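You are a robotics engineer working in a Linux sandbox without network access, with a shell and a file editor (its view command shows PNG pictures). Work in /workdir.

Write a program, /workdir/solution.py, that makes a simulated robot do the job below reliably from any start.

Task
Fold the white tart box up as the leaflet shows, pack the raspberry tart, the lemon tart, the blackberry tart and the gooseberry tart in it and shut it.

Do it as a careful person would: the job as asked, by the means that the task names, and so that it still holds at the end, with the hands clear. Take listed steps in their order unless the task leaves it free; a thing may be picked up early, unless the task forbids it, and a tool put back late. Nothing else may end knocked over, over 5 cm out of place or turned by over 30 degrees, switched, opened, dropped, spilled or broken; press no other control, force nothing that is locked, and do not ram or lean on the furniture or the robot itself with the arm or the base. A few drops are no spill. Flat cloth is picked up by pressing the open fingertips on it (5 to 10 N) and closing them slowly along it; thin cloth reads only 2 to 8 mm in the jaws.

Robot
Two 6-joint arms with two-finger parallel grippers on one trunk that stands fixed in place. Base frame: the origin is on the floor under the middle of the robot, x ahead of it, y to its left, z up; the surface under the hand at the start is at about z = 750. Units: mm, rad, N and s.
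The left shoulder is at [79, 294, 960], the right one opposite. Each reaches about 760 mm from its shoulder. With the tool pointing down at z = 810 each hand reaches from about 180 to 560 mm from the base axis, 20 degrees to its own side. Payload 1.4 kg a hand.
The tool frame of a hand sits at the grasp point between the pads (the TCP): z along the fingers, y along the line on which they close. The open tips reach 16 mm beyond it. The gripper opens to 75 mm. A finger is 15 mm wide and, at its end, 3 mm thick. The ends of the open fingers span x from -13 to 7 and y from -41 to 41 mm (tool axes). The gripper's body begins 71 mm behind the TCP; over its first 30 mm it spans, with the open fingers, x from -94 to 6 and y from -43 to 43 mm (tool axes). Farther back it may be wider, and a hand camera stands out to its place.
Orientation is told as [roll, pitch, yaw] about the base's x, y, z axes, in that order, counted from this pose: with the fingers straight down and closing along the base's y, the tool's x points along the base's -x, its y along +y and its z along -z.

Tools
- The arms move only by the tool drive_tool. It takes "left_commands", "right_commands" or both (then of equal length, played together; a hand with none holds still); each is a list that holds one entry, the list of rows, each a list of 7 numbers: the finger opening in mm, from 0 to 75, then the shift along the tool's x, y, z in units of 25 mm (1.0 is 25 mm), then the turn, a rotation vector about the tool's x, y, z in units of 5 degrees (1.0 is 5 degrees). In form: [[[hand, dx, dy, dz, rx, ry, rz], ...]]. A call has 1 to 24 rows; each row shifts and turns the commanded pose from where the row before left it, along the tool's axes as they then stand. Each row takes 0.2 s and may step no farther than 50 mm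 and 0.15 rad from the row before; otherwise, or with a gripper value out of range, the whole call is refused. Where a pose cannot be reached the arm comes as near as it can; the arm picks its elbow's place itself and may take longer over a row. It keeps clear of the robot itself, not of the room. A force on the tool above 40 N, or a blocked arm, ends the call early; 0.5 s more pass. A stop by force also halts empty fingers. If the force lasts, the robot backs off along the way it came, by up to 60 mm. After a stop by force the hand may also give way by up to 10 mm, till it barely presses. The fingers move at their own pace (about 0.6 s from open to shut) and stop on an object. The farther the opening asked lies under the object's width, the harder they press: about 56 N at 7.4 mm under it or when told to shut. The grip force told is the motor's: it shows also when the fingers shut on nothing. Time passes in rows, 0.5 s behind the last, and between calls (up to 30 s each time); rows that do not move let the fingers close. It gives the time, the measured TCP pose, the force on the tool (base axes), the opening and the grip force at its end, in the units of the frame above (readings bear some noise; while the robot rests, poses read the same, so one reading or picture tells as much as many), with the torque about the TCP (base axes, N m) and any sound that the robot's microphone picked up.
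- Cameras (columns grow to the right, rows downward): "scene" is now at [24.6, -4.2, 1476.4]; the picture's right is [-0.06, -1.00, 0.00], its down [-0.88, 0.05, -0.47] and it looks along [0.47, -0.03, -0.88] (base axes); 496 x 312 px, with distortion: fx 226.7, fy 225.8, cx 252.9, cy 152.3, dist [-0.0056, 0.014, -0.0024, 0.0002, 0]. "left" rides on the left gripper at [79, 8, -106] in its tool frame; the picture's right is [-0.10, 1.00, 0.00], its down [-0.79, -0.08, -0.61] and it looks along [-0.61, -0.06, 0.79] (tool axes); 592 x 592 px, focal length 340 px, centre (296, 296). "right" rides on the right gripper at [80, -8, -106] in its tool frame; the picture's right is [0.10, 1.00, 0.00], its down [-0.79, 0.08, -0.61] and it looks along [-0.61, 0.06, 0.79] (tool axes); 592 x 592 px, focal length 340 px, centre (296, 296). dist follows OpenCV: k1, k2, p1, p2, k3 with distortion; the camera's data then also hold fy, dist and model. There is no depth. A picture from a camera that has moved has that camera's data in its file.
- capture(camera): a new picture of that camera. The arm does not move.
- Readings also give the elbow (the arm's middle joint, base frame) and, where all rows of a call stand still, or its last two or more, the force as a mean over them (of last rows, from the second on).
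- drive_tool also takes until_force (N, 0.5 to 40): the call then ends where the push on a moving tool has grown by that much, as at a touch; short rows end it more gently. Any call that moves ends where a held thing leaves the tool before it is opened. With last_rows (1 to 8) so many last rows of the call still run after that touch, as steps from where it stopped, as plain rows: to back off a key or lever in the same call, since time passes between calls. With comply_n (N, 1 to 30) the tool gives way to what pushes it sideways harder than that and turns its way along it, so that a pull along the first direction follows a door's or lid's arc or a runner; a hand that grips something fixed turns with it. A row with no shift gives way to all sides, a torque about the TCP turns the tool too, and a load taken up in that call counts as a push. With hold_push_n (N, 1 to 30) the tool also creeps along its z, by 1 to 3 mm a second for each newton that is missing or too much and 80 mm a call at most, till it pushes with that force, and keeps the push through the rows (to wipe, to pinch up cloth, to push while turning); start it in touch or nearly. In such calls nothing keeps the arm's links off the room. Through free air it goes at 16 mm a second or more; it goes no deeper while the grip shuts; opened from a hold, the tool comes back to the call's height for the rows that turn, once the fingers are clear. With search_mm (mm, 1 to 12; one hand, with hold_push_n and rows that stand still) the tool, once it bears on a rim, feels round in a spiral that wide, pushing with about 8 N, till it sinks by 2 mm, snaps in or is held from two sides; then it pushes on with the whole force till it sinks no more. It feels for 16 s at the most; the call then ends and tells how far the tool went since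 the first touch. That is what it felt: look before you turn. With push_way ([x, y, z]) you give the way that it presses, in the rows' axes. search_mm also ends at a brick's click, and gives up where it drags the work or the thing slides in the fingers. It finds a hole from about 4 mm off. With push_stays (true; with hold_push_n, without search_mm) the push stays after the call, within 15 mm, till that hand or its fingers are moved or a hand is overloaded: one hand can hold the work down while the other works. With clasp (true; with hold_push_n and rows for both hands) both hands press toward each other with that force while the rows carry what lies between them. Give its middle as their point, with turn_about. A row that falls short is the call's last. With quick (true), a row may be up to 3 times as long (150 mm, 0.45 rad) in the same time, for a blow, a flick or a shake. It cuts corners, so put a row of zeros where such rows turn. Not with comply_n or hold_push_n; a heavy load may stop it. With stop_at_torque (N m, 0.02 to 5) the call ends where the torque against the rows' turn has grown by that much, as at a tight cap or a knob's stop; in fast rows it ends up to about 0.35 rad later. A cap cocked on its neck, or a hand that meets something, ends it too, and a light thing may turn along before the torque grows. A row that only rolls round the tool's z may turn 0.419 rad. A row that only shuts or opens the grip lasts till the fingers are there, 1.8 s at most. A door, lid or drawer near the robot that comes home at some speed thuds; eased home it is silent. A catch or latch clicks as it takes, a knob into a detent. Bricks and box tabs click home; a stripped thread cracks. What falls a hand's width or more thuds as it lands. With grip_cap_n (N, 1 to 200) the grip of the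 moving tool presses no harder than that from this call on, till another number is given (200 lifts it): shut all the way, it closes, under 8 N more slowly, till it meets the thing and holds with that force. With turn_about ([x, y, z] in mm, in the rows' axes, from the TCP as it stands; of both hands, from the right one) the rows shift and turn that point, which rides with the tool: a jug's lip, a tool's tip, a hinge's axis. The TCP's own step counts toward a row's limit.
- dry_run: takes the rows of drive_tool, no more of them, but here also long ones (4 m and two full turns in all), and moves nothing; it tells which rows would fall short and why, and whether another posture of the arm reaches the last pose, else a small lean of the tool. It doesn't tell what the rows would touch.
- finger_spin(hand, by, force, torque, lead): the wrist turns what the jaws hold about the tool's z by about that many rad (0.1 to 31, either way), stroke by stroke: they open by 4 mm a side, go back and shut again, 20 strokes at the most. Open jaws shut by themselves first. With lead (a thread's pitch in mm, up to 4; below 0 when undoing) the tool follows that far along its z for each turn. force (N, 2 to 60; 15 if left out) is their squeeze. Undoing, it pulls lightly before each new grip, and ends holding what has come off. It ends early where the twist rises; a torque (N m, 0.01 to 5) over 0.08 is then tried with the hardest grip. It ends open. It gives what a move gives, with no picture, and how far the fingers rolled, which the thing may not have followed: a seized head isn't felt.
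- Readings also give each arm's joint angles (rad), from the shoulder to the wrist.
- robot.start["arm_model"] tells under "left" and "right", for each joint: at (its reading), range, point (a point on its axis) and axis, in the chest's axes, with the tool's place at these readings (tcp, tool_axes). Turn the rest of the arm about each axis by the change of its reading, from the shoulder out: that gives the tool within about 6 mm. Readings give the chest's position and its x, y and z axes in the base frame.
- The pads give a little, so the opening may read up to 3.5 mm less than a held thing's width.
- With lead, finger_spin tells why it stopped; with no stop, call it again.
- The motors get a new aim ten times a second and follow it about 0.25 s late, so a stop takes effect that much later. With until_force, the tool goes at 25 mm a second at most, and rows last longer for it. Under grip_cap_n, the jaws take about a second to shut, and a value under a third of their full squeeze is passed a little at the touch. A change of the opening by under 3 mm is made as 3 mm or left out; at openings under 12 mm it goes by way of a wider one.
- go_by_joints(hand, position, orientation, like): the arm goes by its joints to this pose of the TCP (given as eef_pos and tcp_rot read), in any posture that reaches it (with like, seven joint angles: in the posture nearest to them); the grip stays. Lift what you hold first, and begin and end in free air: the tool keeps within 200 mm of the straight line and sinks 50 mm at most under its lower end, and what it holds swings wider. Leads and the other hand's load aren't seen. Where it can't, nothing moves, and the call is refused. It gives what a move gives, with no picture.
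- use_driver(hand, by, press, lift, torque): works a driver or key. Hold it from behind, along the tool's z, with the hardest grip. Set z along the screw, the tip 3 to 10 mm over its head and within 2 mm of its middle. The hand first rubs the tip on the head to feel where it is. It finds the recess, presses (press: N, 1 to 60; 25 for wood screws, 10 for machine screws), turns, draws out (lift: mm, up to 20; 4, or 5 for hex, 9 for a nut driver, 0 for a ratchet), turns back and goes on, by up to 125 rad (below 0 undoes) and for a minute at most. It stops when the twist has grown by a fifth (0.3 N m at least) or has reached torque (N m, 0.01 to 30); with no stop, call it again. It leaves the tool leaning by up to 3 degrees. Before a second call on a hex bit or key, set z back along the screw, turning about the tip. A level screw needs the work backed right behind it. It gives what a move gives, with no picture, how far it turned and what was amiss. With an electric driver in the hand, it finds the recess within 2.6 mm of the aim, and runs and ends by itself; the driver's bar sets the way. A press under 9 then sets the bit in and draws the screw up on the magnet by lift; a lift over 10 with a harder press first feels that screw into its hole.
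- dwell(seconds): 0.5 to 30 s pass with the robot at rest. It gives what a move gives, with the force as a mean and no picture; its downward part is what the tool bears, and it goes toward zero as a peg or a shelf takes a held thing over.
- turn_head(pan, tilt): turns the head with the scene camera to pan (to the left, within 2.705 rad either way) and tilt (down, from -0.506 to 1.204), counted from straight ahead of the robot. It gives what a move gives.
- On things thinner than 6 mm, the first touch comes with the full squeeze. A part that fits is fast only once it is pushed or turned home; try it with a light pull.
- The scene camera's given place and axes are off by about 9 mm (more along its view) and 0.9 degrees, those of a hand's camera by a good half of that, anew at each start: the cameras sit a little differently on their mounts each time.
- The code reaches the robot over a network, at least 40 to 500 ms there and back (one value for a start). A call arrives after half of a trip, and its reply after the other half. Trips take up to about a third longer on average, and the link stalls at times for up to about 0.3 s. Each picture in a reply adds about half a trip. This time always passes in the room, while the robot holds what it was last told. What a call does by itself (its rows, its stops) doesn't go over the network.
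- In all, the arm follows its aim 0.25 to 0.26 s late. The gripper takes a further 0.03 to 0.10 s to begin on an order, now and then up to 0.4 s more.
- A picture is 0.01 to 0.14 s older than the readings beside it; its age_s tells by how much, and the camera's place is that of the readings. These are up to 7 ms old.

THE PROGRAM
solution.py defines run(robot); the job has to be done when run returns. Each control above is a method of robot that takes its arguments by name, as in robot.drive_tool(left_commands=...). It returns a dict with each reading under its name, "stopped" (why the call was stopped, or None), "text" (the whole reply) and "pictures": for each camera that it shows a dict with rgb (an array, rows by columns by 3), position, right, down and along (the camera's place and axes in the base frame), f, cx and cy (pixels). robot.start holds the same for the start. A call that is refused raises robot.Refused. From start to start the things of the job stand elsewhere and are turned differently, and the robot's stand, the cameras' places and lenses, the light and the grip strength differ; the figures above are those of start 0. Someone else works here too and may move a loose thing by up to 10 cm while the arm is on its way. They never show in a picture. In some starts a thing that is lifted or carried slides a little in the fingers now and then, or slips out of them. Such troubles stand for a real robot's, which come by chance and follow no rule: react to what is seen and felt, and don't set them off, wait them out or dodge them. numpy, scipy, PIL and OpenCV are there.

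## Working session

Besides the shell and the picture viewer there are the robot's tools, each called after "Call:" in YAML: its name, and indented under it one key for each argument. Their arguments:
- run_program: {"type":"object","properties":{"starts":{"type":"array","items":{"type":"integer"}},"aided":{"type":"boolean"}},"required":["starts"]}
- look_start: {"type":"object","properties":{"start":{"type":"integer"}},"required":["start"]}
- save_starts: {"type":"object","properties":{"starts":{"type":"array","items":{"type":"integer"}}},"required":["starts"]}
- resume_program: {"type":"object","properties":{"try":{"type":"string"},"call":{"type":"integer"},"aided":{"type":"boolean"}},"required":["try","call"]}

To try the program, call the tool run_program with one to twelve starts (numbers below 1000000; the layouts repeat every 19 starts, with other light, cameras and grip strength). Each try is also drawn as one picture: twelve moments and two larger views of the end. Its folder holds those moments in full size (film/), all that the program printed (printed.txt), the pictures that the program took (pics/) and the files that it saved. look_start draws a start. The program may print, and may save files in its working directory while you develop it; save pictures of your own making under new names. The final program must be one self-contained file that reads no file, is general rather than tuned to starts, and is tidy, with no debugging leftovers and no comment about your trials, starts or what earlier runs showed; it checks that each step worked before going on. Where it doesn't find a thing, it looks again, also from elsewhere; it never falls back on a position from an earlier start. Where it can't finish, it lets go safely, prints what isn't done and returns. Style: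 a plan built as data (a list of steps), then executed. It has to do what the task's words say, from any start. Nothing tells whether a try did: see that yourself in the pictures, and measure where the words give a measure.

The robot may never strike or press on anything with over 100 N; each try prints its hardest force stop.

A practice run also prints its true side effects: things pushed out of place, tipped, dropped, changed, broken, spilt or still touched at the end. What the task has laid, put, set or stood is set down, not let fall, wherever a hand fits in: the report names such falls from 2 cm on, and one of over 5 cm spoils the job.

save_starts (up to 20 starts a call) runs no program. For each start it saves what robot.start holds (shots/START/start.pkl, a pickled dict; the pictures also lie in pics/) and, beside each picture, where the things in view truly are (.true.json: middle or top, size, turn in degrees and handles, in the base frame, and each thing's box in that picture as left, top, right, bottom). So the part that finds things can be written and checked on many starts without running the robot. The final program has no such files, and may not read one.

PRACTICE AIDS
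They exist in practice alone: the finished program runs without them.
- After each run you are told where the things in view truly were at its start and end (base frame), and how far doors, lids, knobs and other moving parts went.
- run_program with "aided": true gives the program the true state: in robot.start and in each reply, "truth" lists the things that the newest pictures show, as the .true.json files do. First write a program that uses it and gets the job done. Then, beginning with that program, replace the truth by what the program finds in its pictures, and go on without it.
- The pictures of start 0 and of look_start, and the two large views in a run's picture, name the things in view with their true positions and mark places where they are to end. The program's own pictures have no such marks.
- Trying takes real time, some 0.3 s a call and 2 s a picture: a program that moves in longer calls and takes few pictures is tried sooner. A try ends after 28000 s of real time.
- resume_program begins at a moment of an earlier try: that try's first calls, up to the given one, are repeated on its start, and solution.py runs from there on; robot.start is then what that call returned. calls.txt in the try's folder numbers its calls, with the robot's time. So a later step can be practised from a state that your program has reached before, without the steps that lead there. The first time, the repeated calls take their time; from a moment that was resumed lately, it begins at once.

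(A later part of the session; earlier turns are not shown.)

```bash
cd /workdir; sed -n 1,400p fin/8_steps.py
```

```text
# ---------------------------------------------------------------- getting ready


def find_tarts(rig, view):
    """Finds the baking sheet and the tarts that are not packed yet in the head's picture."""
    discs = [disc for disc in find_discs(view, np.array([420, 0]), 450, TABLE + RIM)
             if rig.room.depth[rig.room.cells(disc.middle)] > -20]

    def tarts_round(middle):
        near = [disc for disc in discs if np.linalg.norm(disc.middle - middle) < 135]
        return sum(max(likeness(disc, name) for disc in near) for name in FILLINGS)

    if rig.sheet is None:
        if not discs:
            raise Trouble("there are no tarts to be seen")
        rig.sheet = rig.room.sort_things(max((disc.middle for disc in discs), key=tarts_round), [])
        rig.tarts = {}
    seen = name_tarts(discs, dict.fromkeys(FILLINGS, rig.sheet) | rig.all_tarts())
    rig.tarts |= {name: middle for name, middle in seen.items() if name not in rig.packed}


def find_things(rig):
    """Finds the flat blank, the table and the tarts."""
    rig.park(*HANDS)
    for pan, swing in ((-0.1, 60), (-0.35, 180), (0.15, 180)):
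        rig.call("turn_head", pan=pan, tilt=1.1)
        rig.room = rig.eye = rig.sheet = None
        with suppress(Trouble):
            find_tarts(rig, rig.survey(reach=260, swing=swing))
            if len(rig.tarts) == len(FILLINGS):
                return
    raise Trouble("the blank and the four tarts are not all to be seen")


def viewpoints(rig, hand):
    """Six poses, all turned differently, from which a hand's camera sees the flat blank."""
    chance, foot = np.random.default_rng(1), rig.box.local(rig.arms[hand].chain.points[0])
    for spin in np.linspace(-80, 80, 6):
        options = []
        for x, y, lean, pitch, roll, slant, far in chance.uniform((-70, -170, 0, -10, -20, 17, 190),
                                                                 (70, 150, 25, 15, 20, 40, 320), (60, 7)):
            facing = np.degrees(np.arctan2(y - foot[1], x - foot[0]))
            rotation = attitude(facing, lean) @ DOWN @ about(EZ, spin) @ about(EX, roll) @ attitude(0, pitch)
            tip = np.array([x, y, 0]) - rotation @ (far * np.array([-sin(slant), 0, cos(slant)]) + CAMERA)
            if tip[2] > 55:
                options.append(Option(hand, far / 100, [Pose(tip, rotation, 75)]))
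        best = options[(np.minimum(rig.comfort([rig.box], options, 35)[0], 30) - [one.cost for one in options]).argmax()]
        yield best.poses[0]


def calibrate(rig):
    """Learns where the hands and cameras truly are, from pictures of the flat blank."""
    rig.eye = None
    rig.survey()
    guess = rig.box
    for hand in HANDS[::-1]:
        arm, pictures = rig.arms[hand], []
        arm.sightings, tints = [], []
        for pose in viewpoints(rig, hand):
            rig.travel(hand, pose)
            view = rig.view(hand)
            pictures.append(view.rgb)
            view.spread = np.repeat([0.05, 12.0], 3)
            fit = align(view, guess, rig.shape, 60, 12)
            view.pose, view.spread = fit.pose, np.repeat([0.1, 30.0], 3)
            fit = Fit(view, fit.box, rig.shape, [0.01] * 3).refine(4, 2, 2)
            if fit.share > 0.75 and fit.length > 250:
                arm.add_sighting(arm.joints(rig.reply), fit)
                tints.append((view.wood, view.white))
        pixels = find_finger_tips(pictures)
        arm.tips = None if pixels is None else ((view.focal, view.centre), pixels, rig.width(hand))
        rig.park(hand)
        if len(arm.sightings) < 3:
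            raise Trouble(f"the {hand} hand has seen too little of the blank")
        rig.tints[hand] = np.median(tints, 0)
    view = rig.survey()
    if rig.box.distance(guess) > 8:
        raise Trouble("the blank has moved")
    rig.box = fit_errors(list(rig.arms.values()), guess)
    view.spread = np.repeat([0.02, 12.0], 3)
    rig.eye = Fit(view, rig.box, rig.shape, [0.01] * 3).refine(30, 20, 12, 7, 4, 4).pose
    find_tarts(rig, rig.survey(reach=10, swing=2))


# ---------------------------------------------------------------- the sides


class Pinch:
    """A hand over a flat side wall, with one finger on the base and the other beyond the wall's edge."""

    def __init__(self, grip):
        panel = PANELS[grip.name]
        self.grip, self.out, self.axis, self.length = grip, panel.out, panel.axis, panel.length
        self.hinge = panel.hinge + panel.axis * grip.along + EZ * CARD / 2
        self.rotation = grip.on(Shape({grip.name: 90})).rotation

    def pose(self, inside, roll, width, height=0, press=0, jaws=None):
        """The inner tip stands so far inside the crease, and the hand is rolled about it."""
        tilt = about(self.axis, roll)
        return Pose(self.hinge - inside * self.out + height * EZ + tilt @ self.out * width / 2, tilt @ self.rotation,
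                    width if jaws is None else jaws, -press * EZ)

    def span(self, inside, angle, overlap):
        """Roll and opening for the wall at this angle, with its edge so far up the outer finger."""
        x, z = inside + self.length * cos(angle), self.length * sin(angle)
        width = np.sqrt(x * x + z * z - overlap * overlap)
        return np.degrees(np.arctan2(z, x) - np.arctan2(overlap, width)), width

    def biting(self, angle, overlap, width=None, out=0, jaws=0):
        """The upright hand with the wall's edge so far up its outer finger."""
        width = overlap / np.tan(np.radians(angle)) + CARD / sin(angle) if width is None else width
        edge = self.hinge + self.out * (self.length * cos(angle) + CARD / 2 * sin(angle))
        return Pose(edge + self.out * (out - width / 2) + EZ * (self.length * sin(angle) - CARD - overlap), self.rotation, jaws)


def pinch_options(rig, sides):
    options = []
    for side in sides:
        for grip in grips(side, (-45, -22, 0, 22, 45), (-12, 0, 12)):
            pinch = Pinch(grip)
            poses = [pinch.pose(20, 0, 75, 30), pinch.pose(20, -2, 75), pinch.pose(14, 34, 58),
                     grip.around(Shape({side: 50}), Shape({side: 90}), 50).back(45)]
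            if min(rig.shape.but({side: 0}).gap(pose.balls()[8:], family(side)) for pose in poses) > 3:
                cost = abs(grip.along) / 10 + abs(grip.lean) / 2
                options += [Option(hand, cost + (hand == "left") * 2, poses, pinch) for hand in HANDS]
    return options


def nick(rig, hand, pinch, angle):
    """Pinches a wall by its edge and rolls the hand, so that the crease keeps a first bend."""
    flat, press = angle < 5, 14
    roll, overlap, squeeze = (-2.2, 0, 13) if flat else (-0.5, pinch.length * sin(angle) + 0.5, 8)
    top = 38 + 1.2 * angle
    rig.go(hand, pinch.pose(20, roll, 75, 6), speed=6, rest=2)
    rig.glance(hand, 12, 3)
    rig.go(hand, pinch.pose(20, roll, 75, 5), rest=1)
    rig.settle(hand)
    rig.go(hand, pinch.pose(20, roll, 75), pinch.pose(20, roll, 75, press=press), speed=3, rest=2)
    press += np.clip(0.6 * (22 - rig.reply[hand + "_contact_force"][2]), -4, 6)
    closing = [pinch.pose(20 + flat * (width - 75) / 4, roll, width, press=press) for width in (72, 69, *range(68, 59, -1))]
    rig.go(hand, *closing[:2], speed=99, cap=200)
    rig.go(hand, *(pose.but(width=0) for pose in closing[2:]), speed=99, rest=2, cap=squeeze)
    width = rig.width(hand)
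    inside = width - pinch.length * cos(angle)
    if inside > 5:
        path = [pinch.pose(inside, early, width, 0, press, 0) for early in np.arange(roll, 3, 0.6)]
        path += [pinch.pose(inside, *pinch.span(inside, now, overlap), 0, press, 0) for now in np.arange(angle + 6, top + 1, 2)]
        rig.go(hand, *path, speed=99, rest=20)
        roll = pinch.span(inside, top, overlap)[0]
    inside = max(inside, 5)
    opening = np.linspace(rig.width(hand), 75, 5)[1:]
    rig.go(hand, *(pinch.pose(inside, roll, width, press=8) for width in opening), speed=99, cap=200)
    rig.go(hand, pinch.pose(inside, roll, 75), pinch.pose(inside, roll, 75, 8), pinch.pose(inside, 0, 75, 8),
           pinch.pose(20, 0, 75, 30), spin=5)
    rig.shape = rig.shape.but({pinch.grip.name: rest_after(top)})


def bite(rig, hand, pinch, angle):
    """Shuts the upright jaws on a wall that stands up a little, which draws it upright between them."""
    overlap, grip = pinch.length * sin(angle) - 4, pinch.grip
    width = overlap / np.tan(np.radians(angle)) + CARD / sin(angle)
    rig.go(hand, pinch.biting(angle, overlap, 75, 10, 75), speed=5, rest=1)
    rig.go(hand, pinch.biting(angle, overlap, width + 6, 3, width + 6), speed=4, rest=2, cap=200)
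    angles = [angle, angle, *np.arange(angle, 88.1, 2 if angle < 30 else 4)]
    rig.go(hand, *(pinch.biting(now, overlap) for now in angles), speed=99)
    rig.pause(4)
    rig.shape = rig.shape.but({grip.name: 50 if rig.width(hand) > 1 else angle})
    let_side_go(rig, hand, Grip(grip.name, grip.along, pinch.length - overlap, grip.lean, grip.flip))


def raise_side(rig, sides):
    """Brings the handiest of these side walls a stage further up."""
    options = pinch_options(rig, sides)
    if max(rig.shape[side] for side in SIDES) > 35:
        ground = np.r_[ON_TABLE * [1, 0.8, 1], [PANELS[sides[0]].out * 150]]
        arrange(rig, [options], (385, -225, -10), ground=ground)
    for i, option in enumerate(options):
        pinch = option.detail
        depth = rig.room.depth[rig.room.cells(rig.box.world(pinch.hinge + 57 * pinch.out))]
        options[i] = option._replace(cost=option.cost + 2 * max(0, 5 - depth) - rig.shape[pinch.grip.name])
    hand, _, poses, pinch = choose(rig, options)
    side = pinch.grip.name
    rig.park(OTHER[hand])
    rig.travel(hand, poses[0])
    rig.sight(hand)
    (bite if rig.shape[side] > 14.5 else nick)(rig, hand, pinch, rig.shape[side])
    rig.inspect({side: (0, 64)})


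def fold_side(rig, side):
    """Folds a side wall far over, so that it springs back upright."""
    stages = [rig.shape.but({side: angle}) for angle in (90, 120, 150, 88)]
    options = grip_options(rig.shape, grips(side, (-45, -20, 0, 20, 45), range(-40, 41, 10), 28), stages, 56)
    option = take_side_to(rig, options, (385, -230, -10) if side == "far side" else (360, -215, -20))
    hand, grip = option.hand, option.detail[0]
    lead(rig, hand, grip, stages[0], stages[2], 4, press=4)
    rig.pause(8)
    lead(rig, hand, grip, stages[2], stages[3], 7, press=2)
    leave(rig, hand, grip.on(stages[3]))
    rig.shape = rig.shape.but({side: 87} | dict.fromkeys(family(side)[1:], -14))
    rig.inspect({side: (44, 100)})


def stand_sides(rig, count):
    """Works on the side walls until so many of them stand."""
    for _ in range(10):
        low = sorted((side for side in SIDES if rig.shape[side] < 80), key=lambda side: -rig.shape[side])
        if len(low) <= len(SIDES) - count:
            return
        if rig.shape[low[0]] > 35:
            fold_side(rig, low[0])
        else:
            raise_side(rig, low)
    raise Trouble("the side wall does not stay up")


def ear_options(rig, ear):
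    """Holds on an ear from above. Where the fingers widen toward the crease, they keep farther from it."""
    side, up = PANELS[ear].parent, PANELS[ear].axis @ PANELS[PANELS[ear].parent].out
    top, depth, lean = (140, 35, 90) if "front" in ear else (149, 39, 80)
    stages = [rig.shape.but({side: 90, ear: angle}) for angle in (max(0, rig.shape[ear]), 45, 90, top, rest_after(top))]
    holds = [Grip(ear, 8 * up, 33, 90 * up, up), Grip(ear, 8 * up, depth, lean * up, -up)]
    return grip_options(rig.shape, holds, stages, 50)


def fold_ears(rig, ears):
    """Turns the ears in while the left hand keeps the blank from spinning."""
    ears = [ear for ear in ears if rig.shape[ear] < 60]
    pins = []
    for x, heading, lean in product((-55, 0, 55), range(45, 151, 15), (30, 48)):
        spot = Pose((x, 174, 4.5), about(EZ, heading) @ about(EY, lean) @ attitude(270))
        pins.append(Option("left", abs(x) / 30, [spot.but(shift=40 * EZ), spot]))
    arrange(rig, [ear_options(rig, ear) for ear in ears] + [pins], (390, -260, 0))
    pinned = None
    for ear in ears:
        option = choose(rig, ear_options(rig, ear))
        grip, stages = option.detail
        spot = beside(rig, [one._replace(cost=-6) if one.poses is pinned else one for one in pins], option)
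        if spot.poses is not pinned:
            rig.park("right")
            unpin(rig, "left")
            pin(rig, spot, 8)
            pinned = spot.poses
        take(rig, option)
        lead(rig, "right", grip, stages[0], stages[3], 5.5)
        rig.pause(7)
        lead(rig, "right", grip, stages[3], stages[4], 6)
        leave(rig, "right", grip.on(stages[4]), 30)
        rig.shape = rig.shape.but({ear: stages[4][ear]})
    unpin(rig, "left")
    rig.inspect(dict.fromkeys(ears, (-14, 14)))


# ---------------------------------------------------------------- the front and back walls


def tipping(first, wall, top):
    """The hand's way as it tips the box. It bears down only once it is over the wall, lest the box turn in the jaws."""
    panel, poses = PANELS[wall], []
    for share in np.linspace(0, 1, top // 5 + 1):
        tilt = about(panel.axis, -top * share)
        lift, press = np.interp(share, (0, 0.1, 0.55, 0.8), (0, 7, 7, 0)), np.interp(share, (0.7, 0.95), (0, 6))
        poses.append(Pose(panel.hinge + tilt @ (first.tip - panel.hinge) + lift * EZ, tilt @ first.rotation, 0, -press * EZ))
    return poses


def tip_box(rig, wall, top, side_angle, rest, hint):
    """Creases a wall by tipping the box onto it against the table."""
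    options, lying = [], Shape({name: rig.shape[name] for name in family("lid")[1:]})
    for option in side_options(rig, ["near side"], range(-50, 51, 5)):
        grip = option.detail[0]
        path = tipping(grip.on(rig.shape.but({"near side": side_angle})), wall, top)
        lever = (PANELS[wall].hinge - path[0].tip) @ PANELS[wall].out
        if lever < 75 and lying.gap(path[-1].balls()) > 4:
            options.append(Option(option.hand, option.cost + (lever - 45) / 4,
                                  option.poses[:3] + path[3::3] + path[-1:], (grip, path)))
    hand, _, _, (grip, path) = take_side_to(rig, options, hint, 0.04)
    rig.go(hand, path[0], spin=3)
    rig.go(hand, *path[:len(path) // 2], spin=4, speed=10)
    rig.go(hand, *path[len(path) // 2:], spin=4, speed=10)
    rig.pause(8)
    rig.go(hand, *path[::-1], spin=5, speed=15)
    leave(rig, hand, grip.on(rig.shape))
    rig.shape = rig.shape.but({wall: rest})
    rig.inspect({wall: (0, 60)})


def on_inner_wall(wall, top, inner, depth):
    """A point on the outside of the inner wall, and the way into it, with the three front creases at these angles."""
    shape = Shape({"front wall": wall, "wall top": top, "inner wall": inner})
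    return shape.point("inner wall", (0, PANELS["inner wall"].hinge[1] + depth, 0)), shape.places["inner wall"][0][:, 2]


def hemming(slope):
    """The left hand with its fingers pointing down and by slope toward the box's back."""
    return about(EX, -slope) @ attitude(0, 22)


def softening(wall):
    """The shut fingers raise the front wall, bend the wall top over the ears and draw it back to bend it further."""
    poses = []
    for *place, slope, force, down in (
            (wall - 10, 0, 0, 22, 50, 0, 0), (wall + 8, 1, 1, 24, 50, 1, 0), (68, 3, 3, 28, 50, 2, 0),
            (90, 6, 5, 30, 50, 2, 0), (90, 32, 10, 30, 45, 2, 0), (88, 58, 12, 28, 40, 2, 0), (80, 80, 10, 26, 35, 0, 4),
            (65, 95, 7, 26, 35, 0, 5), (50, 106, 4, 26, 35, 0, 6), (38, 114, 2, 26, 35, 0, 6)):
        spot, inward = on_inner_wall(*place)
        poses.append(Pose(spot - 2 * inward, hemming(slope), 0, force * inward - down * EZ))
    return [poses[0].but(shift=(0, 35, 60)), poses[0].but(shift=(0, 30, 12))] + poses


def closing():
    """The lower finger stands the front wall up; only then the upper one turns the inner wall down past the ears."""
    def pose(y, z, slope, width, force):
        return Pose((0, y, z) - hemming(slope)[:, 1] * width / 2, hemming(slope), width, -force * EY)

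    poses = [pose(*row) for row in ((175, 34, 60, 50, 0), (145, 27, 60, 50, 0), (112, 29, 60, 50, 1), (93, 31, 58, 50, 2))]
    for top, inner, depth, height in ((64, 2, 28, 31), (78, 3, 28, 31), (90, 8, 28, 30), (90, 32, 32, 24), (90, 58, 39, 16)):
        _, inside, above = on_inner_wall(90, top, inner, depth)[0] - (0, 93, height)
        poses.append(pose(93, height, np.degrees(np.arctan2(above, -inside)), np.hypot(inside, above), 1.5))
    return poses


def seat_tabs(rig, pinched):
    """Pinches the double wall. Rolling the jaws one way lifts the tabs over the base, and the other way sinks them."""
    rig.go("left", pinched, speed=2)
    rig.go("left", pinched.but(width=0), rest=4)
    for slope in (4, 12):
        if rig.width("left") > 13:
            rig.go("left", Pose(pinched.tip, hemming(slope)), spin=3, rest=3)
    doubled = rig.width("left") < 15
    rig.go("left", Pose(pinched.tip, hemming(-6)), spin=3, rest=10)
    for squeeze, lower in ((25, 0), (15, 0), (10, 1), (7, 2), (4, 3)):
        rig.go("left", pinched.but(width=0, shift=-lower * EZ), rest=5, cap=squeeze)
    rig.go("left", pinched.but(width=16, shift=-lower * EZ), rest=2, cap=200)
    rig.go("left", pinched.but(width=60), rest=2)
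    rig.go("left", pinched.but(width=60, shift=58 * EZ), speed=12)
    if doubled and rig.clicks < 2:
        top = pinched.but(tip=(0, 88, 51), width=4)
        rig.go("left", top.but(shift=12 * EZ), rest=3)
        rig.go("left", top, *(top.but(push=(0, sideways, -10)) for sideways in (0, 3, -3, 3, 0)), top, speed=4)
    rig.go("left", pinched.but(width=60, shift=83 * EZ), speed=12)


def hem(rig):
    """Turns the wall top and the inner wall over the ears and pinches them down until both tabs click."""
    soften, close = softening(min(rig.shape["front wall"], 50)), closing()
    pinched = Pose((0, 88, 16), hemming(-3), 12)
    work = Option("left", 0, soften + close + [pinched, pinched.but(shift=70 * EZ)])
    spots = [Pose((0, y, CARD), about(EX, lean) @ attitude(yaw))
             for y, yaw, lean in product((-45, -25), range(0, 360, 45), (0, 15, 30))]
    pins = [Option("right", 40 * (1 + spot.rotation[2, 2]), [spot.but(shift=75 * EZ), spot])
            for spot in spots if rig.shape.gap(spot.balls()[6:], ["base"]) > 10]
    arrange(rig, [[work], pins], (380, -185, -10), 0.08)
    rig.park("left")
    pin(rig, beside(rig, pins, work), 12)
    if rig.shape["front wall"] > 75:
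        rig.travel("left", pinched.but(width=50, shift=60 * EZ))
        rig.go("left", pinched.but(width=50), speed=8, cap=200)
    else:
        if rig.shape["wall top"] < 35:
            rig.travel("left", soften[0])
            rig.go("left", *soften[1:3], speed=8, cap=200)
            rig.go("left", *soften[3:], speed=4)
            rig.pause(7)
            free = soften[-1].but(push=np.zeros(3))
            rig.go("left", free, free.but(shift=(0, 15, 25)), free.but(shift=(0, 45, 40)), speed=6)
            rig.shape = rig.shape.but({"front wall": 44, "wall top": 66})
            rig.go("left", close[0].but(shift=15 * EZ), close[0], speed=12)
        else:
            rig.travel("left", close[0])
        rig.go("left", close[1], speed=8, cap=200)
        rig.go("left", *close[2:4], speed=4)
        rig.go("left", *close[4:], speed=3, spin=3)
        rig.pause(2)
    rig.shape = rig.shape.but(dict.fromkeys(("front wall", "far front ear", "near front ear", *SIDES), 89.5)
                              | {"wall top": 81, "inner wall": 99})
    seat_tabs(rig, pinched)
    unpin(rig, "right", 80)
    if rig.clicks < 2:
        raise Trouble("the tabs have not both clicked")


# ---------------------------------------------------------------- the lid's wings and flap

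WINGS = {"near wing": (410, -170, 12), "far wing": (410, -150, -70)}
WING_PIN = 45


def raise_back_wall(rig):
    """With a wing standing in the hand's way, the box cannot be tipped quite as far."""
    top = 80 if any(rig.shape[name] > 20 for name in WINGS) else 90
    tip_box(rig, "back wall", top, 90, 30, (380, -100, -10))


def fold_flap(rig, name, top, hint):
    """Takes a wing or the flap by its faces, in the air, and turns it to the angle top."""
    if rig.shape["back wall"] < 15:
        raise_back_wall(rig)
    shape, options = rig.shape, []
    toward_flap = np.sign(PANELS[name].axis @ -EY)
```

```bash
cd /workdir; sed -n 400,800p fin/8_steps.py
```

```text
    toward_flap = np.sign(PANELS[name].axis @ -EY)
    alongs = [toward_flap * along for along in (-30, -5, 20, 40)] if toward_flap else (-45, 0, 45)
    candidates = grips(name, alongs, range(-60, 61, 12), 18)
    for ahead, raised in product((0, 15, 30), (-8, 0, 15, 30)):
        first = shape.but({name: shape[name] + ahead})
        last = shape.but({name: top + 4, "back wall": shape["back wall"] + raised})
        stages = [first, blend(first, last, 0.5), last, shape.but({name: max(rest_after(top), first[name])})]
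        options += grip_options(shape, candidates, stages, 72, ahead / 8 + abs(raised) / 6)
    arrange(rig, [options], hint, 0.015, BASE)
    option = choose(rig, options)
    grip, stages = option.detail
    rig.park("left")
    take(rig, option)
    lead(rig, "right", grip, stages[0], stages[2], 5)
    rig.pause(8)
    lead(rig, "right", grip, stages[2], stages[3], 7)
    leave(rig, "right", grip.on(stages[3]), 30)
    rig.shape = rig.shape.but({name: rest_after(top)})
    rig.inspect({name: (0, 110)})


def start_wing(rig, name):
    fold_flap(rig, name, 116, WINGS[name])


def laying_flat(shape, pinch):
    """The way of open jaws that come down astride a wing and lay the lid on the table."""
    low, inner_tip, flat = pinch.pose(WING_PIN, 0, 75), pinch.pose(WING_PIN, 0, 0).tip, lid_laid_flat(shape)
    poses = [low.but(shift=blend(shape, flat, share).point("lid", inner_tip) - inner_tip) for share in (0, 0.4, 0.7, 1)]
    return [poses[0].but(shift=62 * EZ), poses[0].but(shift=12 * EZ)] + poses


def press_wing(rig, name):
    """One finger pins the lid to the table; the other leads the wing nearly flat onto it, so that it stays in."""
    if rig.shape[name] < 48:
        start_wing(rig, name)
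    options, flat = [], lid_laid_flat(rig.shape)
    for grip in grips(name, (-25, 0, 25), range(-24, 25, 12)):
        pinch = Pinch(grip)
        poses = laying_flat(rig.shape, pinch)[:3]
        poses += [pinch.pose(WING_PIN, roll, width, press=11) for roll, width in
                  ((0, 75), (12, 75), (20, 70), (26, 54), (30, 42), (30, 33), (21, 25.5), (4, 22))]
        gap = min(shape.gap(np.array([pose.balls()[12:] for pose in part]), [name]).min()
                  for shape, part in ((rig.shape, poses[:3]), (flat, poses[3:])))
        if gap > 3:
            options.append(Option("right", abs(grip.along) / 12 + abs(grip.lean) / 6 + max(0, 12 - gap) / 2, poses, pinch))
    arrange(rig, [options], (400, -110, -10), 0.01, np.r_[BASE, [PANELS[name].hinge * [0.8, 1.1, 0]]])
    hand, _, poses, pinch = choose(rig, options)
    rig.park(OTHER[hand])
    rig.travel(hand, poses[0])
    glimpse = rig.glance(hand, 25, 6) or rig.shape
    down = laying_flat(rig.shape.but({hinge: glimpse[hinge] for hinge in HINGES}), pinch)
    rig.go(hand, *down[:2], speed=10, rest=1, cap=200)
    rig.settle(hand)
    rig.go(hand, *down[2:], speed=8)
    rig.go(hand, poses[3], speed=3, rest=1)
    rig.go(hand, *poses[4:], speed=2.5, spin=3)
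    rig.pause(7)
    rig.go(hand, *poses[:4:-1], speed=4, spin=5)
    rig.go(hand, down[-1], down[0], speed=10)
    rig.shape = rig.shape.but({name: 100} | {hinge: 0.4 * rig.shape[hinge] for hinge in HINGES})
    rig.inspect({name: (0, 116), "back wall": (0, 30)})


# ---------------------------------------------------------------- the tarts

SLOTS = {"raspberry": (34, -36), "lemon": (-34, -36), "blackberry": (34, 32), "gooseberry": (-34, 32)}
TART_LEANS = (0, 10, 20, 28, 36)
TART_GRIP, TART_JAWS = 2.5, 43  # The jaws stop at this force, and in any case at this opening.
OVER_WALL, SHUTTING_PLACE = 67, (410, -130, 0)


def at_tart(middle, yaw, lean, width):
    """The fingers on both sides of a tart's rim."""
    rotation = attitude(yaw, lean)
    return Pose(np.r_[middle[:2], RIM] + rotation @ [3, 0, 10], rotation, width)


def tart_options(rig, middle, others, width):
    """Ways to stand round a tart, clear of the card and of the other tarts; the details are the leans."""
    choices = list(product(range(0, 360, 15), TART_LEANS))
    poses = [at_tart(middle, yaw, lean, width) for yaw, lean in choices]
    balls = np.array([pose.balls() for pose in poses])
    gaps = np.minimum(rig.shape.gap(balls + [0, 0, 5, 0]), rig.shape.gap(balls + [0, 0, 25, 0]))
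    for other in others:
        beside_it = np.maximum(np.linalg.norm(balls[..., :2] - other[:2], axis=-1) - TART_RADIUS, 0)
        gaps = np.minimum(gaps, (np.hypot(beside_it, np.maximum(balls[..., 2] - RIM - 2, 0)) - balls[..., 3]).min(-1))
    return [Option(hand, max(0, 9 - gap) + lean / 10, [pose.but(shift=OVER_WALL * EZ), pose], lean)
            for (_, lean), pose, gap in zip(choices, poses, gaps) for hand in HANDS if gap > -1]


def pick_options(rig, name):
    """Ways to take a tart where it is, each with all that speaks against it."""
    tarts = {other: rig.box.local(middle) for other, middle in rig.all_tarts().items()}
    middle = tarts.pop(name)
    options = tart_options(rig, middle, tarts.values(), 74) or tart_options(rig, middle, tarts.values(), 62)
    if not options:
        raise Trouble(f"there is no room round the {name} tart")
    outward = middle - rig.box.local(rig.sheet)
    outward /= np.linalg.norm(outward[:2])
    high = rig.comfort([rig.box], [option._replace(poses=option.poses[:1]) for option in options], 5)[0]
    comfort = np.minimum(high, rig.comfort([rig.box], options, -30)[0])
    return [option._replace(cost=option.cost + AT_EASE - min(room, AT_EASE)
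                            + 6 * abs(np.prod(outward @ option.poses[1].rotation @ [[0, 1], [1, 0], [0, 0]])))
            for option, room in zip(options, comfort)]


def place_options(rig, name, picks):
    """Ways to set a tart in its place, each burdened with the best way to take it with that hand and lean."""
    others = [rig.packed.get(other, np.r_[SLOTS[other], RIM]) for other in SLOTS
              if other in rig.packed or list(SLOTS).index(other) < list(SLOTS).index(name)]
    shifts = plan_grid((0, 0), 8, 2, RIM).reshape(-1, 3)
    spots = shifts + np.r_[SLOTS[name], 0]
    crowding = sum(np.maximum(0, 66 - np.linalg.norm(spots - other, axis=1)) ** 2 for other in others)
    spot = spots[(crowding + 0.4 * (shifts ** 2).sum(1)).argmin()]
    burden = {(option.hand, option.detail): option.cost for option in sorted(picks, key=lambda option: -option.cost)}
    return [option._replace(cost=option.cost + burden[option.hand, option.detail])
            for option in tart_options(rig, spot, others, 62) if burden.get((option.hand, option.detail), np.inf) < 30]


def route(pick, place):
    """The way of a tart: low over the table, and just over the wall near the box."""
    poses = [pick.toward(place, share) for share in np.linspace(0, 1, 12)]
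    return [pose.but(width=TART_JAWS, shift=EZ * np.interp(np.abs(pose.tip[:2]).max(), (140, 180), (OVER_WALL, 34)))
            for pose in poses]


def best_route(rig, name):
    picks = pick_options(rig, name)
    places = place_options(rig, name, picks)
    if not places:
        raise Trouble(f"the {name} tart is out of reach")
    options = []
    for i in np.argsort(-rig.worth([rig.box], places)[0])[:12]:
        place = places[i]
        alike = sorted((pick for pick in picks if (pick.hand, pick.detail) == (place.hand, place.detail)),
                       key=lambda pick: pick.cost)[:8]
        for pick in alike:
            way = route(pick.poses[1], place.poses[1])
            turning = np.linalg.norm(rotvec(way[0].rotation.T @ way[-1].rotation))
            gap = rig.shape.gap(np.array([pose.but(width=55).balls() for pose in way])).min()
            options.append(Option(place.hand, place.cost + pick.cost - alike[0].cost + turning + 2 * max(0, 12 - gap),
                                  way + place.poses[1:], (pick.poses[1], place.poses[1])))
    return options[rig.worth([rig.box], options, -20)[0].argmax()]


def spot_tarts(rig, hand, near):
    """The tarts that a hand's camera sees about this point, in the box frame as that hand has it."""
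    view, offset, discs = rig.view(hand), rig.arms[hand].offset, []
    for disc in find_discs(view, rig.box.world(near) - offset, 130, TABLE + RIM - offset[2]):
        middle, roundness = centred(view, disc.middle)
        if roundness > 0.35:
            discs.append(disc._replace(middle=middle + offset))
    return {name: rig.box.local(middle) for name, middle in name_tarts(discs, rig.all_tarts()).items()}


def follow_tart(rig, hand, name):
    """Looks at a tart from above; says how far it is from where it was thought to be."""
    middle = rig.box.local(rig.tarts[name])
    seen = spot_tarts(rig, hand, middle).get(name)
    if seen is None:
        raise Trouble(f"the {name} tart is not where it should be")
    rig.tarts[name] = rig.box.world(seen)
    if np.abs(seen[:2] - SLOTS[name]).max() < 12:
        rig.packed[name] = seen
    return (seen - middle) * [1, 1, 0]


def holds_tart(rig, hand):
    return rig.width(hand) < 55 and (rig.width(hand) > TART_JAWS + 1.5 or rig.reply[hand + "_gripper_force"] > 1)


def make_ready(rig):
    """Slides the box to where the tarts can be set in and, if one place serves for both, the lid be shut."""
    find_tarts(rig, rig.survey())
    demands = [place_options(rig, name, pick_options(rig, name)) for name in FILLINGS if name not in rig.packed]
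    demands = [options for options in demands if options]
    place = best_place(rig, demands + lid_demands(rig), SHUTTING_PLACE, 0.03, BASE)
    if min(rig.worth([place], options).max() for options in demands) < 5:
        place = best_place(rig, demands, SHUTTING_PLACE, 0.02, BASE)
    bring(rig, place)


def pack(rig, name):
    """Takes a tart gently by its rim and sets it in its place in the box."""
    rig.tarts[name] = rig.all_tarts()[name]
    rig.packed.pop(name, None)
    find_tarts(rig, rig.survey())
    rig.inspect({})
    hand, _, _, (pick, place) = best_route(rig, name)
    rig.park(OTHER[hand])
    rig.travel(hand, pick.but(shift=(OVER_WALL + 15) * EZ))
    for height, most in ((50, 25), (24, 12)):
        shift = follow_tart(rig, hand, name)
        if name in rig.packed:
            return
        if np.linalg.norm(shift) > most:
            raise Trouble(f"the {name} tart has moved")
        pick = pick.but(shift=shift)
        rig.go(hand, pick.but(shift=height * EZ), speed=10, rest=1)
    rig.settle(hand, within=3)
    rig.go(hand, pick, speed=6, rest=1)
    rig.go(hand, pick.but(width=pick.width - 6), rest=1, cap=TART_GRIP)
    rig.go(hand, pick.but(width=TART_JAWS), rest=14)
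    if not holds_tart(rig, hand):
        raise Trouble(f"the {name} tart is not in the jaws")
    carry_tart(rig, hand, name, pick, place)
    follow_tart(rig, hand, name)
    if name not in rig.packed:
        raise Trouble(f"the {name} tart is not in its place")


def carry_tart(rig, hand, name, pick, place):
    """Takes the tart in the jaws to the box; if that goes wrong while it is still held, it is put back."""
    arm, way, box = rig.arms[hand], route(pick, place), rig.box
    arm.holding = True
    try:
        rig.go(hand, way[0], speed=7)
        rig.go(hand, *way, speed=16, spin=5, rest=1)
        if not rig.glance(hand):
            rig.go(hand, way[-1].but(shift=55 * EZ), speed=12, rest=1)
            rig.sight(hand, 110, 25)
            rig.go(hand, way[-1].but(shift=55 * EZ), way[-1], speed=12)
        set_down(rig, hand, place)
    except Trouble:
        rig.pause(2)
        if arm.holding and holds_tart(rig, hand):
            way = [pose.seen_from(rig.box, box) for pose in way]
            reached = np.argmin([np.linalg.norm(pose.tip - rig.goal(hand).tip) for pose in way])
            rig.go(hand, *way[reached::-1], speed=16, spin=5)
            set_down(rig, hand, pick.seen_from(rig.box, box))
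        raise
    finally:
        rig.tarts[name] = rig.box.world(np.r_[rig.goal(hand).tip[:2], RIM])


def set_down(rig, hand, pose):
    """Lowers the tart in the jaws to this pose, lets it go and rises."""
    held = pose.but(width=TART_JAWS)
    rig.go(hand, held.but(shift=(rig.goal(hand).tip[2] - pose.tip[2]) * EZ), held.but(shift=30 * EZ), speed=8, rest=1)
    rig.settle(hand, within=4)
    rig.go(hand, held.but(shift=8 * EZ), speed=6)
    rig.arms[hand].holding = False
    rig.go(hand, held, speed=3, rest=2)
    rig.go(hand, pose.but(width=62), rest=8)
    rig.go(hand, pose.but(width=62, shift=(OVER_WALL + 15) * EZ), speed=10, rest=1, cap=200)


def check_tarts(rig):
    """Looks into the box once more; a tart that is not seen in its place is seen to."""
    rig.inspect({})
    lookouts = [Option(hand, lean / 10, [at_tart(np.zeros(2), yaw, lean, 75).but(shift=130 * EZ)])
                for hand, yaw, lean in product(HANDS, range(0, 360, 30), TART_LEANS)]
    hand, _, (pose,), _ = choose(rig, [option for option in lookouts if rig.shape.gap(option.poses[0].balls()) > 25])
    rig.park(OTHER[hand])
    rig.travel(hand, pose)
    seen = spot_tarts(rig, hand, np.zeros(3))
    for name in FILLINGS:
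        if name not in seen or np.abs(seen[name][:2] - SLOTS[name]).max() > 20:
            pack(rig, name)


# ---------------------------------------------------------------- the lid


def slanted(slope, sideways, yaw):
    """A hand whose fingers point down and by slope toward the box's front."""
    return about(EX, slope) @ about(EY, -sideways) @ attitude(yaw)


def lid_options(rig):
    """Ways for a finger tip to raise the lid from behind and bring it over until the wings are between the sides."""
    wall, lid = rig.shape["back wall"], max(rig.shape["lid"], 0)
    rows = [(wall - 8, 0, 152, 0), (wall + 10, 3, 160, 0.1), (65, 8, 160, 0.3), (90, 12, 152, 0.5), (91, 30, 135, 0.6),
            (91, 48, 120, 0.7), (91, 62, 122, 0.8)]
    stages = [rig.shape.but({"back wall": np.clip(back, wall - 8, 91), "lid": max(over, lid)}) for back, over, _, _ in rows]
    options = []
    for yaw, first, middle, sideways in product(range(0, 360, 45), (60, 70), (30, 45), (0, 25, 40)):
        slopes = np.interp([row[3] for row in rows], (0, 0.5, 1), (first, middle, 30))
        poses = [Pose(stage.point("lid", (0, PANELS["lid"].hinge[1] - row[2], -2)), slanted(slope, sideways, yaw))
                 for stage, row, slope in zip(stages, rows, slopes)]
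        gap = min(stage.gap(pose.but(shift=-4 * stage.places["lid"][0][:, 2]).balls()) for stage, pose in zip(stages, poses))
        if gap > -4:
            options.append(Option("right", (70 - first + 45 - middle) / 10, [poses[0].back(50)] + poses))
    return options


def stop_options(rig, hand, spot, slopes, way_in, lids):
    """Ways to stand two finger tips against a wall from outside, clear of the lid at these angles."""
    options, stages = [], [rig.shape.but({"back wall": 90, "lid": lid, "flap": 55}) for lid in lids]
    for slope, yaw in product(slopes, (90, 270)):
        pose = Pose(spot, slanted(slope, 0, yaw), 50)
        gap = min(stage.gap(pose.balls()[8:]) for stage in stages)
        if gap > 8:
            options.append(Option(hand, max(0, 20 - gap) / 2, [pose.but(shift=shift) for shift in way_in] + [pose]))
    return options


def tuck_options():
    """Ways for the lower finger to land on the flap, push it behind the front wall and take the lid down."""
    options = []
    for sideways, yaw in product((-30, -15, 0, 15, 30, 45), (0, 180)):
        poses = [Pose((0, y, z) - about(EX, -25) @ EY * 22.5, slanted(-25, sideways, yaw), 45)
                 for y, z in ((95, 150), (95, 77), (88, 77), (81, 77), (75, 77), (77, 58), (80, 105))]
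        options.append(Option("left", abs(sideways) / 5, poses))
    return options


def lid_demands(rig):
    return [lid_options(rig), tuck_options(),
            stop_options(rig, "left", (0, 96, 34), (-57, -54, -45, -38), [(0, 15, 30), (0, 8, 0)], (48, 55, 62)),
            stop_options(rig, "right", (0, -97, 38), (25, 35, 45), [(0, -35, 30), (0, -28, 0)], (78,))]


def see_lid(rig):
    """Finds how the lid stands: roughly with the head's camera, then from nearby."""
    rig.park(*HANDS)
    view, loose = rig.view("scene"), min(rig.shape["flap"], 58)
    states = [(30, 0, loose), (35, 25, loose), (50, 45, loose), (70, 45, loose), (86, 50, loose), (86, 68, loose),
              (87, 83, 100), (88, 92, 92)]
    guesses = [rig.shape.but(dict(zip((*HINGES, "flap"), state))) for state in states]
    fit = max((align(view, rig.box, guess, 70, 20) for guess in guesses), key=Fit.support)
    rig.box, rig.shape = fit.box, fit.shape
    rig.inspect({name: (rig.shape[name] - 20, min(rig.shape[name] + 20, 96)) for name in HINGES})


def lower_lid(rig):
    """Brings the lid over with one hand while the other keeps the box from sliding, and guides the flap in."""
    lids, tucks, fronts, backs = demands = lid_demands(rig)
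    if min(rig.worth([rig.box], options).max() for options in demands) < 5:
        arrange(rig, demands, SHUTTING_PLACE, 0.06, BASE)
    tuck = choose(rig, tucks)
    lid = beside(rig, lids, tuck._replace(poses=tuck.poses[:2]), slice(-1, None))
    front, back = beside(rig, fronts, lid), beside(rig, backs, tuck)
    rig.park("right")
    rig.travel("left", front.poses[0])
    rig.glance("left")
    rig.go("left", *front.poses, speed=6)
    raise_lid(rig, lid.poses)
    rig.go("left", front.poses[-1].but(shift=(0, 45, 20)))
    rig.travel("left", tuck.poses[0])
    rig.go("left", tuck.poses[1], speed=8, rest=2)
    if rig.lag("left") > 14:
        raise Trouble("the flap is not where it should be")
    rig.shape = rig.shape.but({"lid": 75})
    rig.go("right", lid.poses[-1].but(shift=(0, -30, 30)))
    rig.travel("right", back.poses[0])
    rig.go("right", *back.poses[1:], speed=8)
    for pose in tuck.poses[2:5]:
        rig.go("left", pose.but(push=-3 * EY), speed=4, rest=2)
    rig.go("left", tuck.poses[5], speed=6, rest=2)
    rig.go("right", *back.poses[::-1], speed=8)
    rig.go("left", tuck.poses[6], speed=6)
    rig.shape = rig.shape.but({"back wall": 87, "lid": 84, "flap": 100})


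def raise_lid(rig, poses):
    """Pushes the lid up and over with the right hand; lets it down again if a wing catches."""
    rig.travel("right", poses[0])
    rig.go("right", *poses[1:-2], speed=8, spin=4)
    for count in (len(poses) - 1, len(poses)):
        rig.go("right", poses[count - 1], speed=8, spin=4, rest=2)
        if rig.lag("right") > 13:
            rig.go("right", *poses[:count][::-1], speed=12, spin=5)
            rig.shape = rig.shape.but({"back wall": 43, "lid": 17})
            raise Trouble("a wing has caught on the box's side")
    rig.shape = rig.shape.but({"back wall": 90, "lid": max(62, rig.shape["lid"])})


def press_lid(rig):
    """Presses the lid down level with a finger tip."""
    above = choose(rig, tuck_options()).poses[-1].but(tip=(0, 62, 95), width=0)
    level = above.but(tip=(0, 62, 52))
    rig.travel("left", above)
    rig.go("left", level, speed=5, rest=2)
    rig.go("left", level.but(push=-3 * EZ), rest=6)
    rig.go("left", level.but(shift=13 * EZ), speed=5)
    rig.go("left", above.but(tip=(0, 90, 130)))
    rig.shape = rig.shape.but({"lid": 92, "flap": 92})


def shut_lid(rig):
    """Shuts the lid from wherever it stands, and looks whether it has stayed shut."""
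    see_lid(rig)
    if rig.shape["flap"] < 80:
        lower_lid(rig)
        see_lid(rig)
    if rig.shape["flap"] >= 80:
        press_lid(rig)
        see_lid(rig)
```

```bash
cd /workdir; cat fin/2_card*; cat fin/5_arm*
```

```text
# ---------------------------------------------------------------- the card
# The box frame has its origin on the table under the middle of the base, Y toward the double front wall and
# Z up; the far side is at +X. All measures are those of the flat blank.


def oblong(x0, x1, y0, y1):
    return [(x0, y0), (x1, y0), (x1, y1), (x0, y1)]


def edge_samples(polygon, step=4.0):
    """Points along a convex polygon in the middle of the card, and their normals out of it."""
    corners = np.c_[polygon, np.full(len(polygon), CARD / 2)]
    samples = []
    for a, b in zip(corners, np.roll(corners, -1, 0)):
        length = np.linalg.norm(b - a)
        if length >= 8:
            normal = np.cross(b - a, EZ) / length
            normal *= np.sign(normal @ (a - corners.mean(0)))
            shares = np.linspace(2, length - 2, max(2, int(length / step))) / length
            samples += [(a + (b - a) * share, normal) for share in shares]
    return np.array(samples)


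def half_planes(polygon):
    """The edges of a convex polygon as eight rows (normal, distance), some of them twice."""
    corners = np.array(polygon, float)
    normals = (np.roll(corners, -1, 0) - corners) @ [[0, -1], [1, 0]]
    normals /= np.linalg.norm(normals, axis=1)[:, None] * np.sign(normals[0] @ (corners[0] - corners.mean(0)))
    return np.resize(np.c_[normals, (normals * corners).sum(1)], (8, 3))


class Panel:
    """A stiff part of the card: the panel that it hangs on, the middle of its crease and the way out from it."""

    def __init__(self, parent, hinge, out, *pieces):
        self.parent, self.hinge, self.out = parent, np.r_[hinge, CARD / 2], np.r_[out, 0.0]
        self.axis, self.pieces = np.cross(self.out, EZ), [np.array(piece, float) for piece in pieces]
        self.length = max(((piece - hinge) @ out).max() for piece in self.pieces)
        self.samples = np.concatenate([edge_samples(piece) for piece in pieces])


def make_panels():
    front_ear = np.array([(89.5, 88), (134, 88), (134, 127), (124, 147.2), (89.5, 147.2)])
    back_ear = np.array([(89.5, -88), (134, -88), (134, -124), (124, -144.6), (89.5, -144.6)])
    wing = np.array([(81.5, -147), (90, -148.7), (97, -153), (110, -168), (123, -192), (123, -291), (81.5, -308.5)])
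    inner_wall = [(-84, 147.3), (84, 147.3), (81.3, 193.6), (-81.3, 193.6)]
    tabs = oblong(-62, -32.5, 193.6, 196.4), oblong(32.5, 62, 193.6, 196.4)
    panels = {
        "base": Panel(None, (0, 0), (0, 0), oblong(-86.5, 86.5, -91.7, 91.6)),
        "front wall": Panel("base", (0, 91.6), (0, 1), oblong(-86.5, 86.5, 91.6, 140.5)),
        "wall top": Panel("front wall", (0, 140.5), (0, 1), oblong(-84, 84, 140.5, 147.3)),
        "inner wall": Panel("wall top", (0, 147.3), (0, 1), inner_wall, *tabs),
        "back wall": Panel("base", (0, -91.7), (0, -1), oblong(-86.5, 86.5, -140.8, -91.7)),
        "lid": Panel("back wall", (0, -140.8), (0, -1), oblong(-81.5, 81.5, -314, -140.8)),
        "flap": Panel("lid", (0, -314), (0, -1), [(-76, -314), (76, -314), (66, -355), (-66, -355)]),
    }
    for name, x in (("far", 1), ("near", -1)):
        side = f"{name} side"
        panels[side] = Panel("base", (86.5 * x, 0), (x, 0), oblong(86.5 * x, 135.6 * x, -88, 88))
        panels[f"{name} front ear"] = Panel(side, (110 * x, 88), (0, 1), front_ear * [x, 1])
        panels[f"{name} back ear"] = Panel(side, (110 * x, -88), (0, -1), back_ear * [x, 1])
        panels[f"{name} wing"] = Panel("lid", (81.5 * x, -240), (x, 0), wing * [x, 1])
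    return panels


PANELS = make_panels()
SIDES, HINGES = ("far side", "near side"), ("back wall", "lid")
PIECES = [name for name, panel in PANELS.items() for _ in panel.pieces]
PIECE_EDGES = np.array([half_planes(piece) for panel in PANELS.values() for piece in panel.pieces])
OWNERS = np.array([name for name, panel in PANELS.items() for _ in panel.samples])


def family(name):
    """A panel and all that hang on it."""
    return [name] + [kin for child, panel in PANELS.items() if panel.parent == name for kin in family(child)]


def rest_after(angle):
    """The angle that a crease springs back to when it has been held at this one."""
    return max(0.0, 0.64 * (angle - 12))


class Shape:
    """The card with its creases at given angles in degrees."""

    def __init__(self, angles):
        self.angles = {name: float(angles.get(name, 0.0)) for name in PANELS}
        self.places = {"base": (np.eye(3), np.zeros(3))}
        for name, panel in PANELS.items():
            if panel.parent:
                rotation, shift = self.places[panel.parent]
                fold = about(panel.axis, self.angles[name])
                self.places[name] = rotation @ fold, rotation @ (panel.hinge - fold @ panel.hinge) + shift

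    def __getitem__(self, name):
        return self.angles[name]

    def but(self, changes):
        return Shape({**self.angles, **changes})

    def point(self, name, flat):
        """Where a point of the flat blank has got to."""
        rotation, shift = self.places[name]
        return np.asarray(flat, float) @ rotation.T + shift

    def shaded(self, eye):
        """The panels that turn a steep outer face to this point. In the table's light such a face may look like wood."""
        return [name for name, (rotation, shift) in self.places.items()
                if (eye - shift) @ rotation[:, 2] < 0 and rotation[2, 2] > -0.5 and name != "inner wall"]

    def solids(self, names):
        """The corners of the two faces of each piece of these panels."""
        for name in names:
            for piece in PANELS[name].pieces:
                yield [self.point(name, np.c_[piece, np.full(len(piece), z)]) for z in (0.0, CARD)]

    def edges(self):
        """For all edge samples: the point, the way out of the panel and the panel's normal."""
        parts = [(self.point(name, panel.samples[:, 0]), panel.samples[:, 1] @ self.places[name][0].T,
                  np.tile(self.places[name][0][:, 2], (len(panel.samples), 1))) for name, panel in PANELS.items()]
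        return [np.concatenate(part) for part in zip(*parts)]

    def motion(self, crease, points, owners):
        """How points of the card move for a degree more at a crease."""
        panel = PANELS[crease]
        way = np.cross(self.places[crease][0] @ panel.axis, points - self.point(crease, panel.hinge))
        return np.radians(way) * np.isin(owners, family(crease))[:, None]

    def gap(self, balls, skip=()):
        """The least distance of balls from the table and from the panels that are not skipped."""
        kept = [i for i, name in enumerate(PIECES) if name not in skip]
        rotations, shifts = map(np.array, zip(*(self.places[PIECES[i]] for i in kept)))
        local = (balls[..., None, :, :3] - shifts[:, None]) @ rotations
        edges = PIECE_EDGES[kept]
        beside = (local[..., :2] @ edges[..., :2].transpose(0, 2, 1) - edges[:, None, :, 2]).max(-1)
        apart = np.hypot(np.maximum(beside, 0), np.maximum(np.abs(local[..., 2] - CARD / 2) - CARD / 2, 0))
        return (np.minimum(apart.min(-2), balls[..., 2]) - balls[..., 3]).min(-1)
# ---------------------------------------------------------------- the arms


class Arm:
    """One arm: its command, and the errors between what its motors read and where it truly is."""

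    # Joint offsets, sag of three joints per N m, turn and shift of the camera on its mount.
    PRIOR = np.r_[np.zeros(6), 0.0012, 0.0016, 0.0065, np.zeros(6)]
    SPREAD = np.r_[np.full(6, 0.035), 0.0007, 0.0007, 0.002, np.full(3, 0.007), np.full(3, 4.0)]
    TIP_CORNER = np.array([5.9, 1.7, 15.7])

    def __init__(self, start, hand):
        self.hand, self.chain, self.errors = hand, Chain(start, hand), self.PRIOR.copy()
        (position, rotation), (eye, axes) = read_pose(start, hand), View(start["pictures"][hand]).pose
        self.mount = rotation.T @ (eye - position), rotation.T @ axes
        self.sightings, self.tips = [], None
        self.offset, self.cap, self.holding = np.zeros(3), 200, False
        self.take_over(start, start[hand + "_width"])

    def take_over(self, reply, width):
        """Goes on from where the hand is."""
        self.q = self.sent = self.joints(reply)
        self.lead, self.trim, self.goal = np.zeros(6), np.zeros(3), self.pose_at(self.q, width)

    def joints(self, reply):
        q = np.array(reply[self.hand + "_joint angles"])[Chain.JOINTS]
        exact = self.chain.inverse(*read_pose(reply, self.hand), q)
        return q if exact is None else exact

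    def bend(self, weight, errors):
        return errors[:6] + np.r_[0, errors[6:9], 0, 0] * weight

    def true_pose(self, q):
        return self.chain.forward(q + self.bend(self.chain.weight(q), self.errors))[:2]

    def pose_at(self, q, width):
        position, rotation = self.true_pose(q)
        return Pose(WORLD.local(position + rotation @ TIP), rotation, width)

    def camera_on(self, position, rotation, errors):
        return position + rotation @ (self.mount[0] + errors[12:]), rotation @ self.mount[1] @ turn(errors[9:12])

    def solve(self, pose, q=None):
        """The motor angles (near q) that truly put the finger tips at this pose, or None."""
        position = WORLD.world(pose.tip) - pose.rotation @ TIP
        first = self.chain.postures(position, pose.rotation) if q is None else q + self.errors[:6]
        true = self.chain.inverse(position, pose.rotation, first)
        return None if true is None else true - self.bend(self.chain.weight(true - self.errors[:6]), self.errors)

    def balls(self, q, width):
        """The hand, wrist and forearm (the last seven) as balls in the base frame, for one posture or many."""
        position, rotation, points, _ = self.chain.forward(q + self.errors[:6])
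        hand = hand_balls(width)
        shares = np.linspace(0, 1, 7)[:, None]
        centres = np.concatenate([hand[:, :3] @ np.swapaxes(rotation, -1, -2) + position[..., None, :],
                                  points[..., 4:5, :], points[..., 3:5, :].mean(-2, keepdims=True),
                                  points[..., 2:3, :] * shares + points[..., 3:4, :] * (1 - shares)], -2)
        radii = np.broadcast_to(np.r_[hand[:, 3], np.full(9, 42.0)][:, None], centres.shape[:-1] + (1,))
        return np.concatenate([centres, radii], -1)

    def cover(self, q, width):
        """Balls that cover all of the arm in a picture."""
        points = self.chain.forward(q + self.errors[:6])[2]
        links = np.r_[np.linspace(points[1], points[2], 8), np.linspace(points[2], points[3], 10)]
        return np.r_[self.balls(q, width) + [0, 0, 0, 9], np.c_[links, np.r_[np.full(8, 70), np.linspace(75, 52, 10)]]]

    def rows_for(self, poses):
        """For each pose of the base frame the row of drive_tool and the arm's state after it."""
        q, lead, sent, rows = self.q, self.lead, self.sent, []
        for pose in poses:
            before, q = q, self.solve(pose.but(shift=self.trim), q)
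            if q is None:
                raise Trouble(f"the {self.hand} hand cannot reach far enough")
            lead = np.clip(lead + 2 * (q - before), -Chain.FRICTION, Chain.FRICTION)
            command = q + lead + self.chain.effort(q, pose.push) * (Chain.GIVE + Chain.HIDDEN_GIVE)
            command = np.clip(command, self.chain.limits[:, 0] + 0.035, self.chain.limits[:, 1] - 0.035)
            step = self.chain.step(sent, command)
            count = int(max(np.linalg.norm(step[:3]) / 46, np.linalg.norm(step[3:]) / 0.143)) + 1
            for part in np.linspace(sent, command, count + 1)[1:]:
                row = np.r_[np.clip(pose.width, 0, 75), self.chain.step(sent, part) / np.repeat([25, np.radians(5)], 3)]
                rows.append((row.tolist(), (q, lead, part, pose)))
                sent = part
        return rows

    def add_sighting(self, q, fit):
        covariance = fit.covariance[3:, 3:] + np.diag(np.repeat([0.003, 0.8], 3) ** 2)
        whiten = np.linalg.inv(np.linalg.cholesky(covariance))
        self.sightings.append((q, self.chain.weight(q), fit.box, *fit.pose, whiten))

    def misfits(self, errors, box):
        """All sightings of the flat blank and of the finger tips against the model, in standard deviations."""
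        parts = [(errors - self.PRIOR) / self.SPREAD]
        for q, weight, seen, eye, axes, whiten in self.sightings:
            position, rotation = self.camera_on(*self.chain.forward(q + self.bend(weight, errors))[:2], errors)
            rotation = seen.rotation @ box.rotation.T @ rotation
            parts.append(whiten @ np.r_[rotvec(rotation @ axes.T), seen.world(box.local(position)) - eye])
        if self.tips:
            lens, pixels, width = self.tips
            corners = np.array([(self.TIP_CORNER + EY * width / 2) * [1, side, 1] for side in (-1, 1)])
            parts.append((project(corners, self.camera_on(np.zeros(3), np.eye(3), errors), *lens) - pixels).ravel())
        return np.concatenate(parts)


def fit_errors(arms, guess):
    """Fits both arms' errors and the blank's place to all sightings; gives that place."""
    spread = np.array([10.0, 10.0, 1.7])

    def misfits(x):
        parts = [arm.misfits(errors, Frame(*x[30:])) for arm, errors in zip(arms, x[:30].reshape(2, -1))]
        return np.concatenate(parts + [(x[30:] - guess.values) / spread])

    first = np.concatenate([arm.errors for arm in arms] + [guess.values])
    scale = np.r_[Arm.SPREAD, Arm.SPREAD, spread]
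    x = least_squares(misfits, first, x_scale=scale, loss="soft_l1", f_scale=2.0, max_nfev=20).x
    for arm, errors in zip(arms, x[:30].reshape(2, -1)):
        arm.errors = errors
        arm.goal = arm.pose_at(arm.q, arm.goal.width)
    return Frame(*x[30:])


def body_gap(balls):
    """How far balls are from the robot's platform and from the arms' feet."""
    x, y, z, radius = np.moveaxis(balls, -1, 0)
    platform = np.hypot(np.maximum(x - 146, 0), np.maximum(z - 835, 0))
    foot = np.hypot(np.maximum(np.hypot(x - 60, np.abs(y) - 300) - 40, 0), np.maximum(z - 990, 0))
    return (np.minimum(platform, foot) - radius).min(-1)
```

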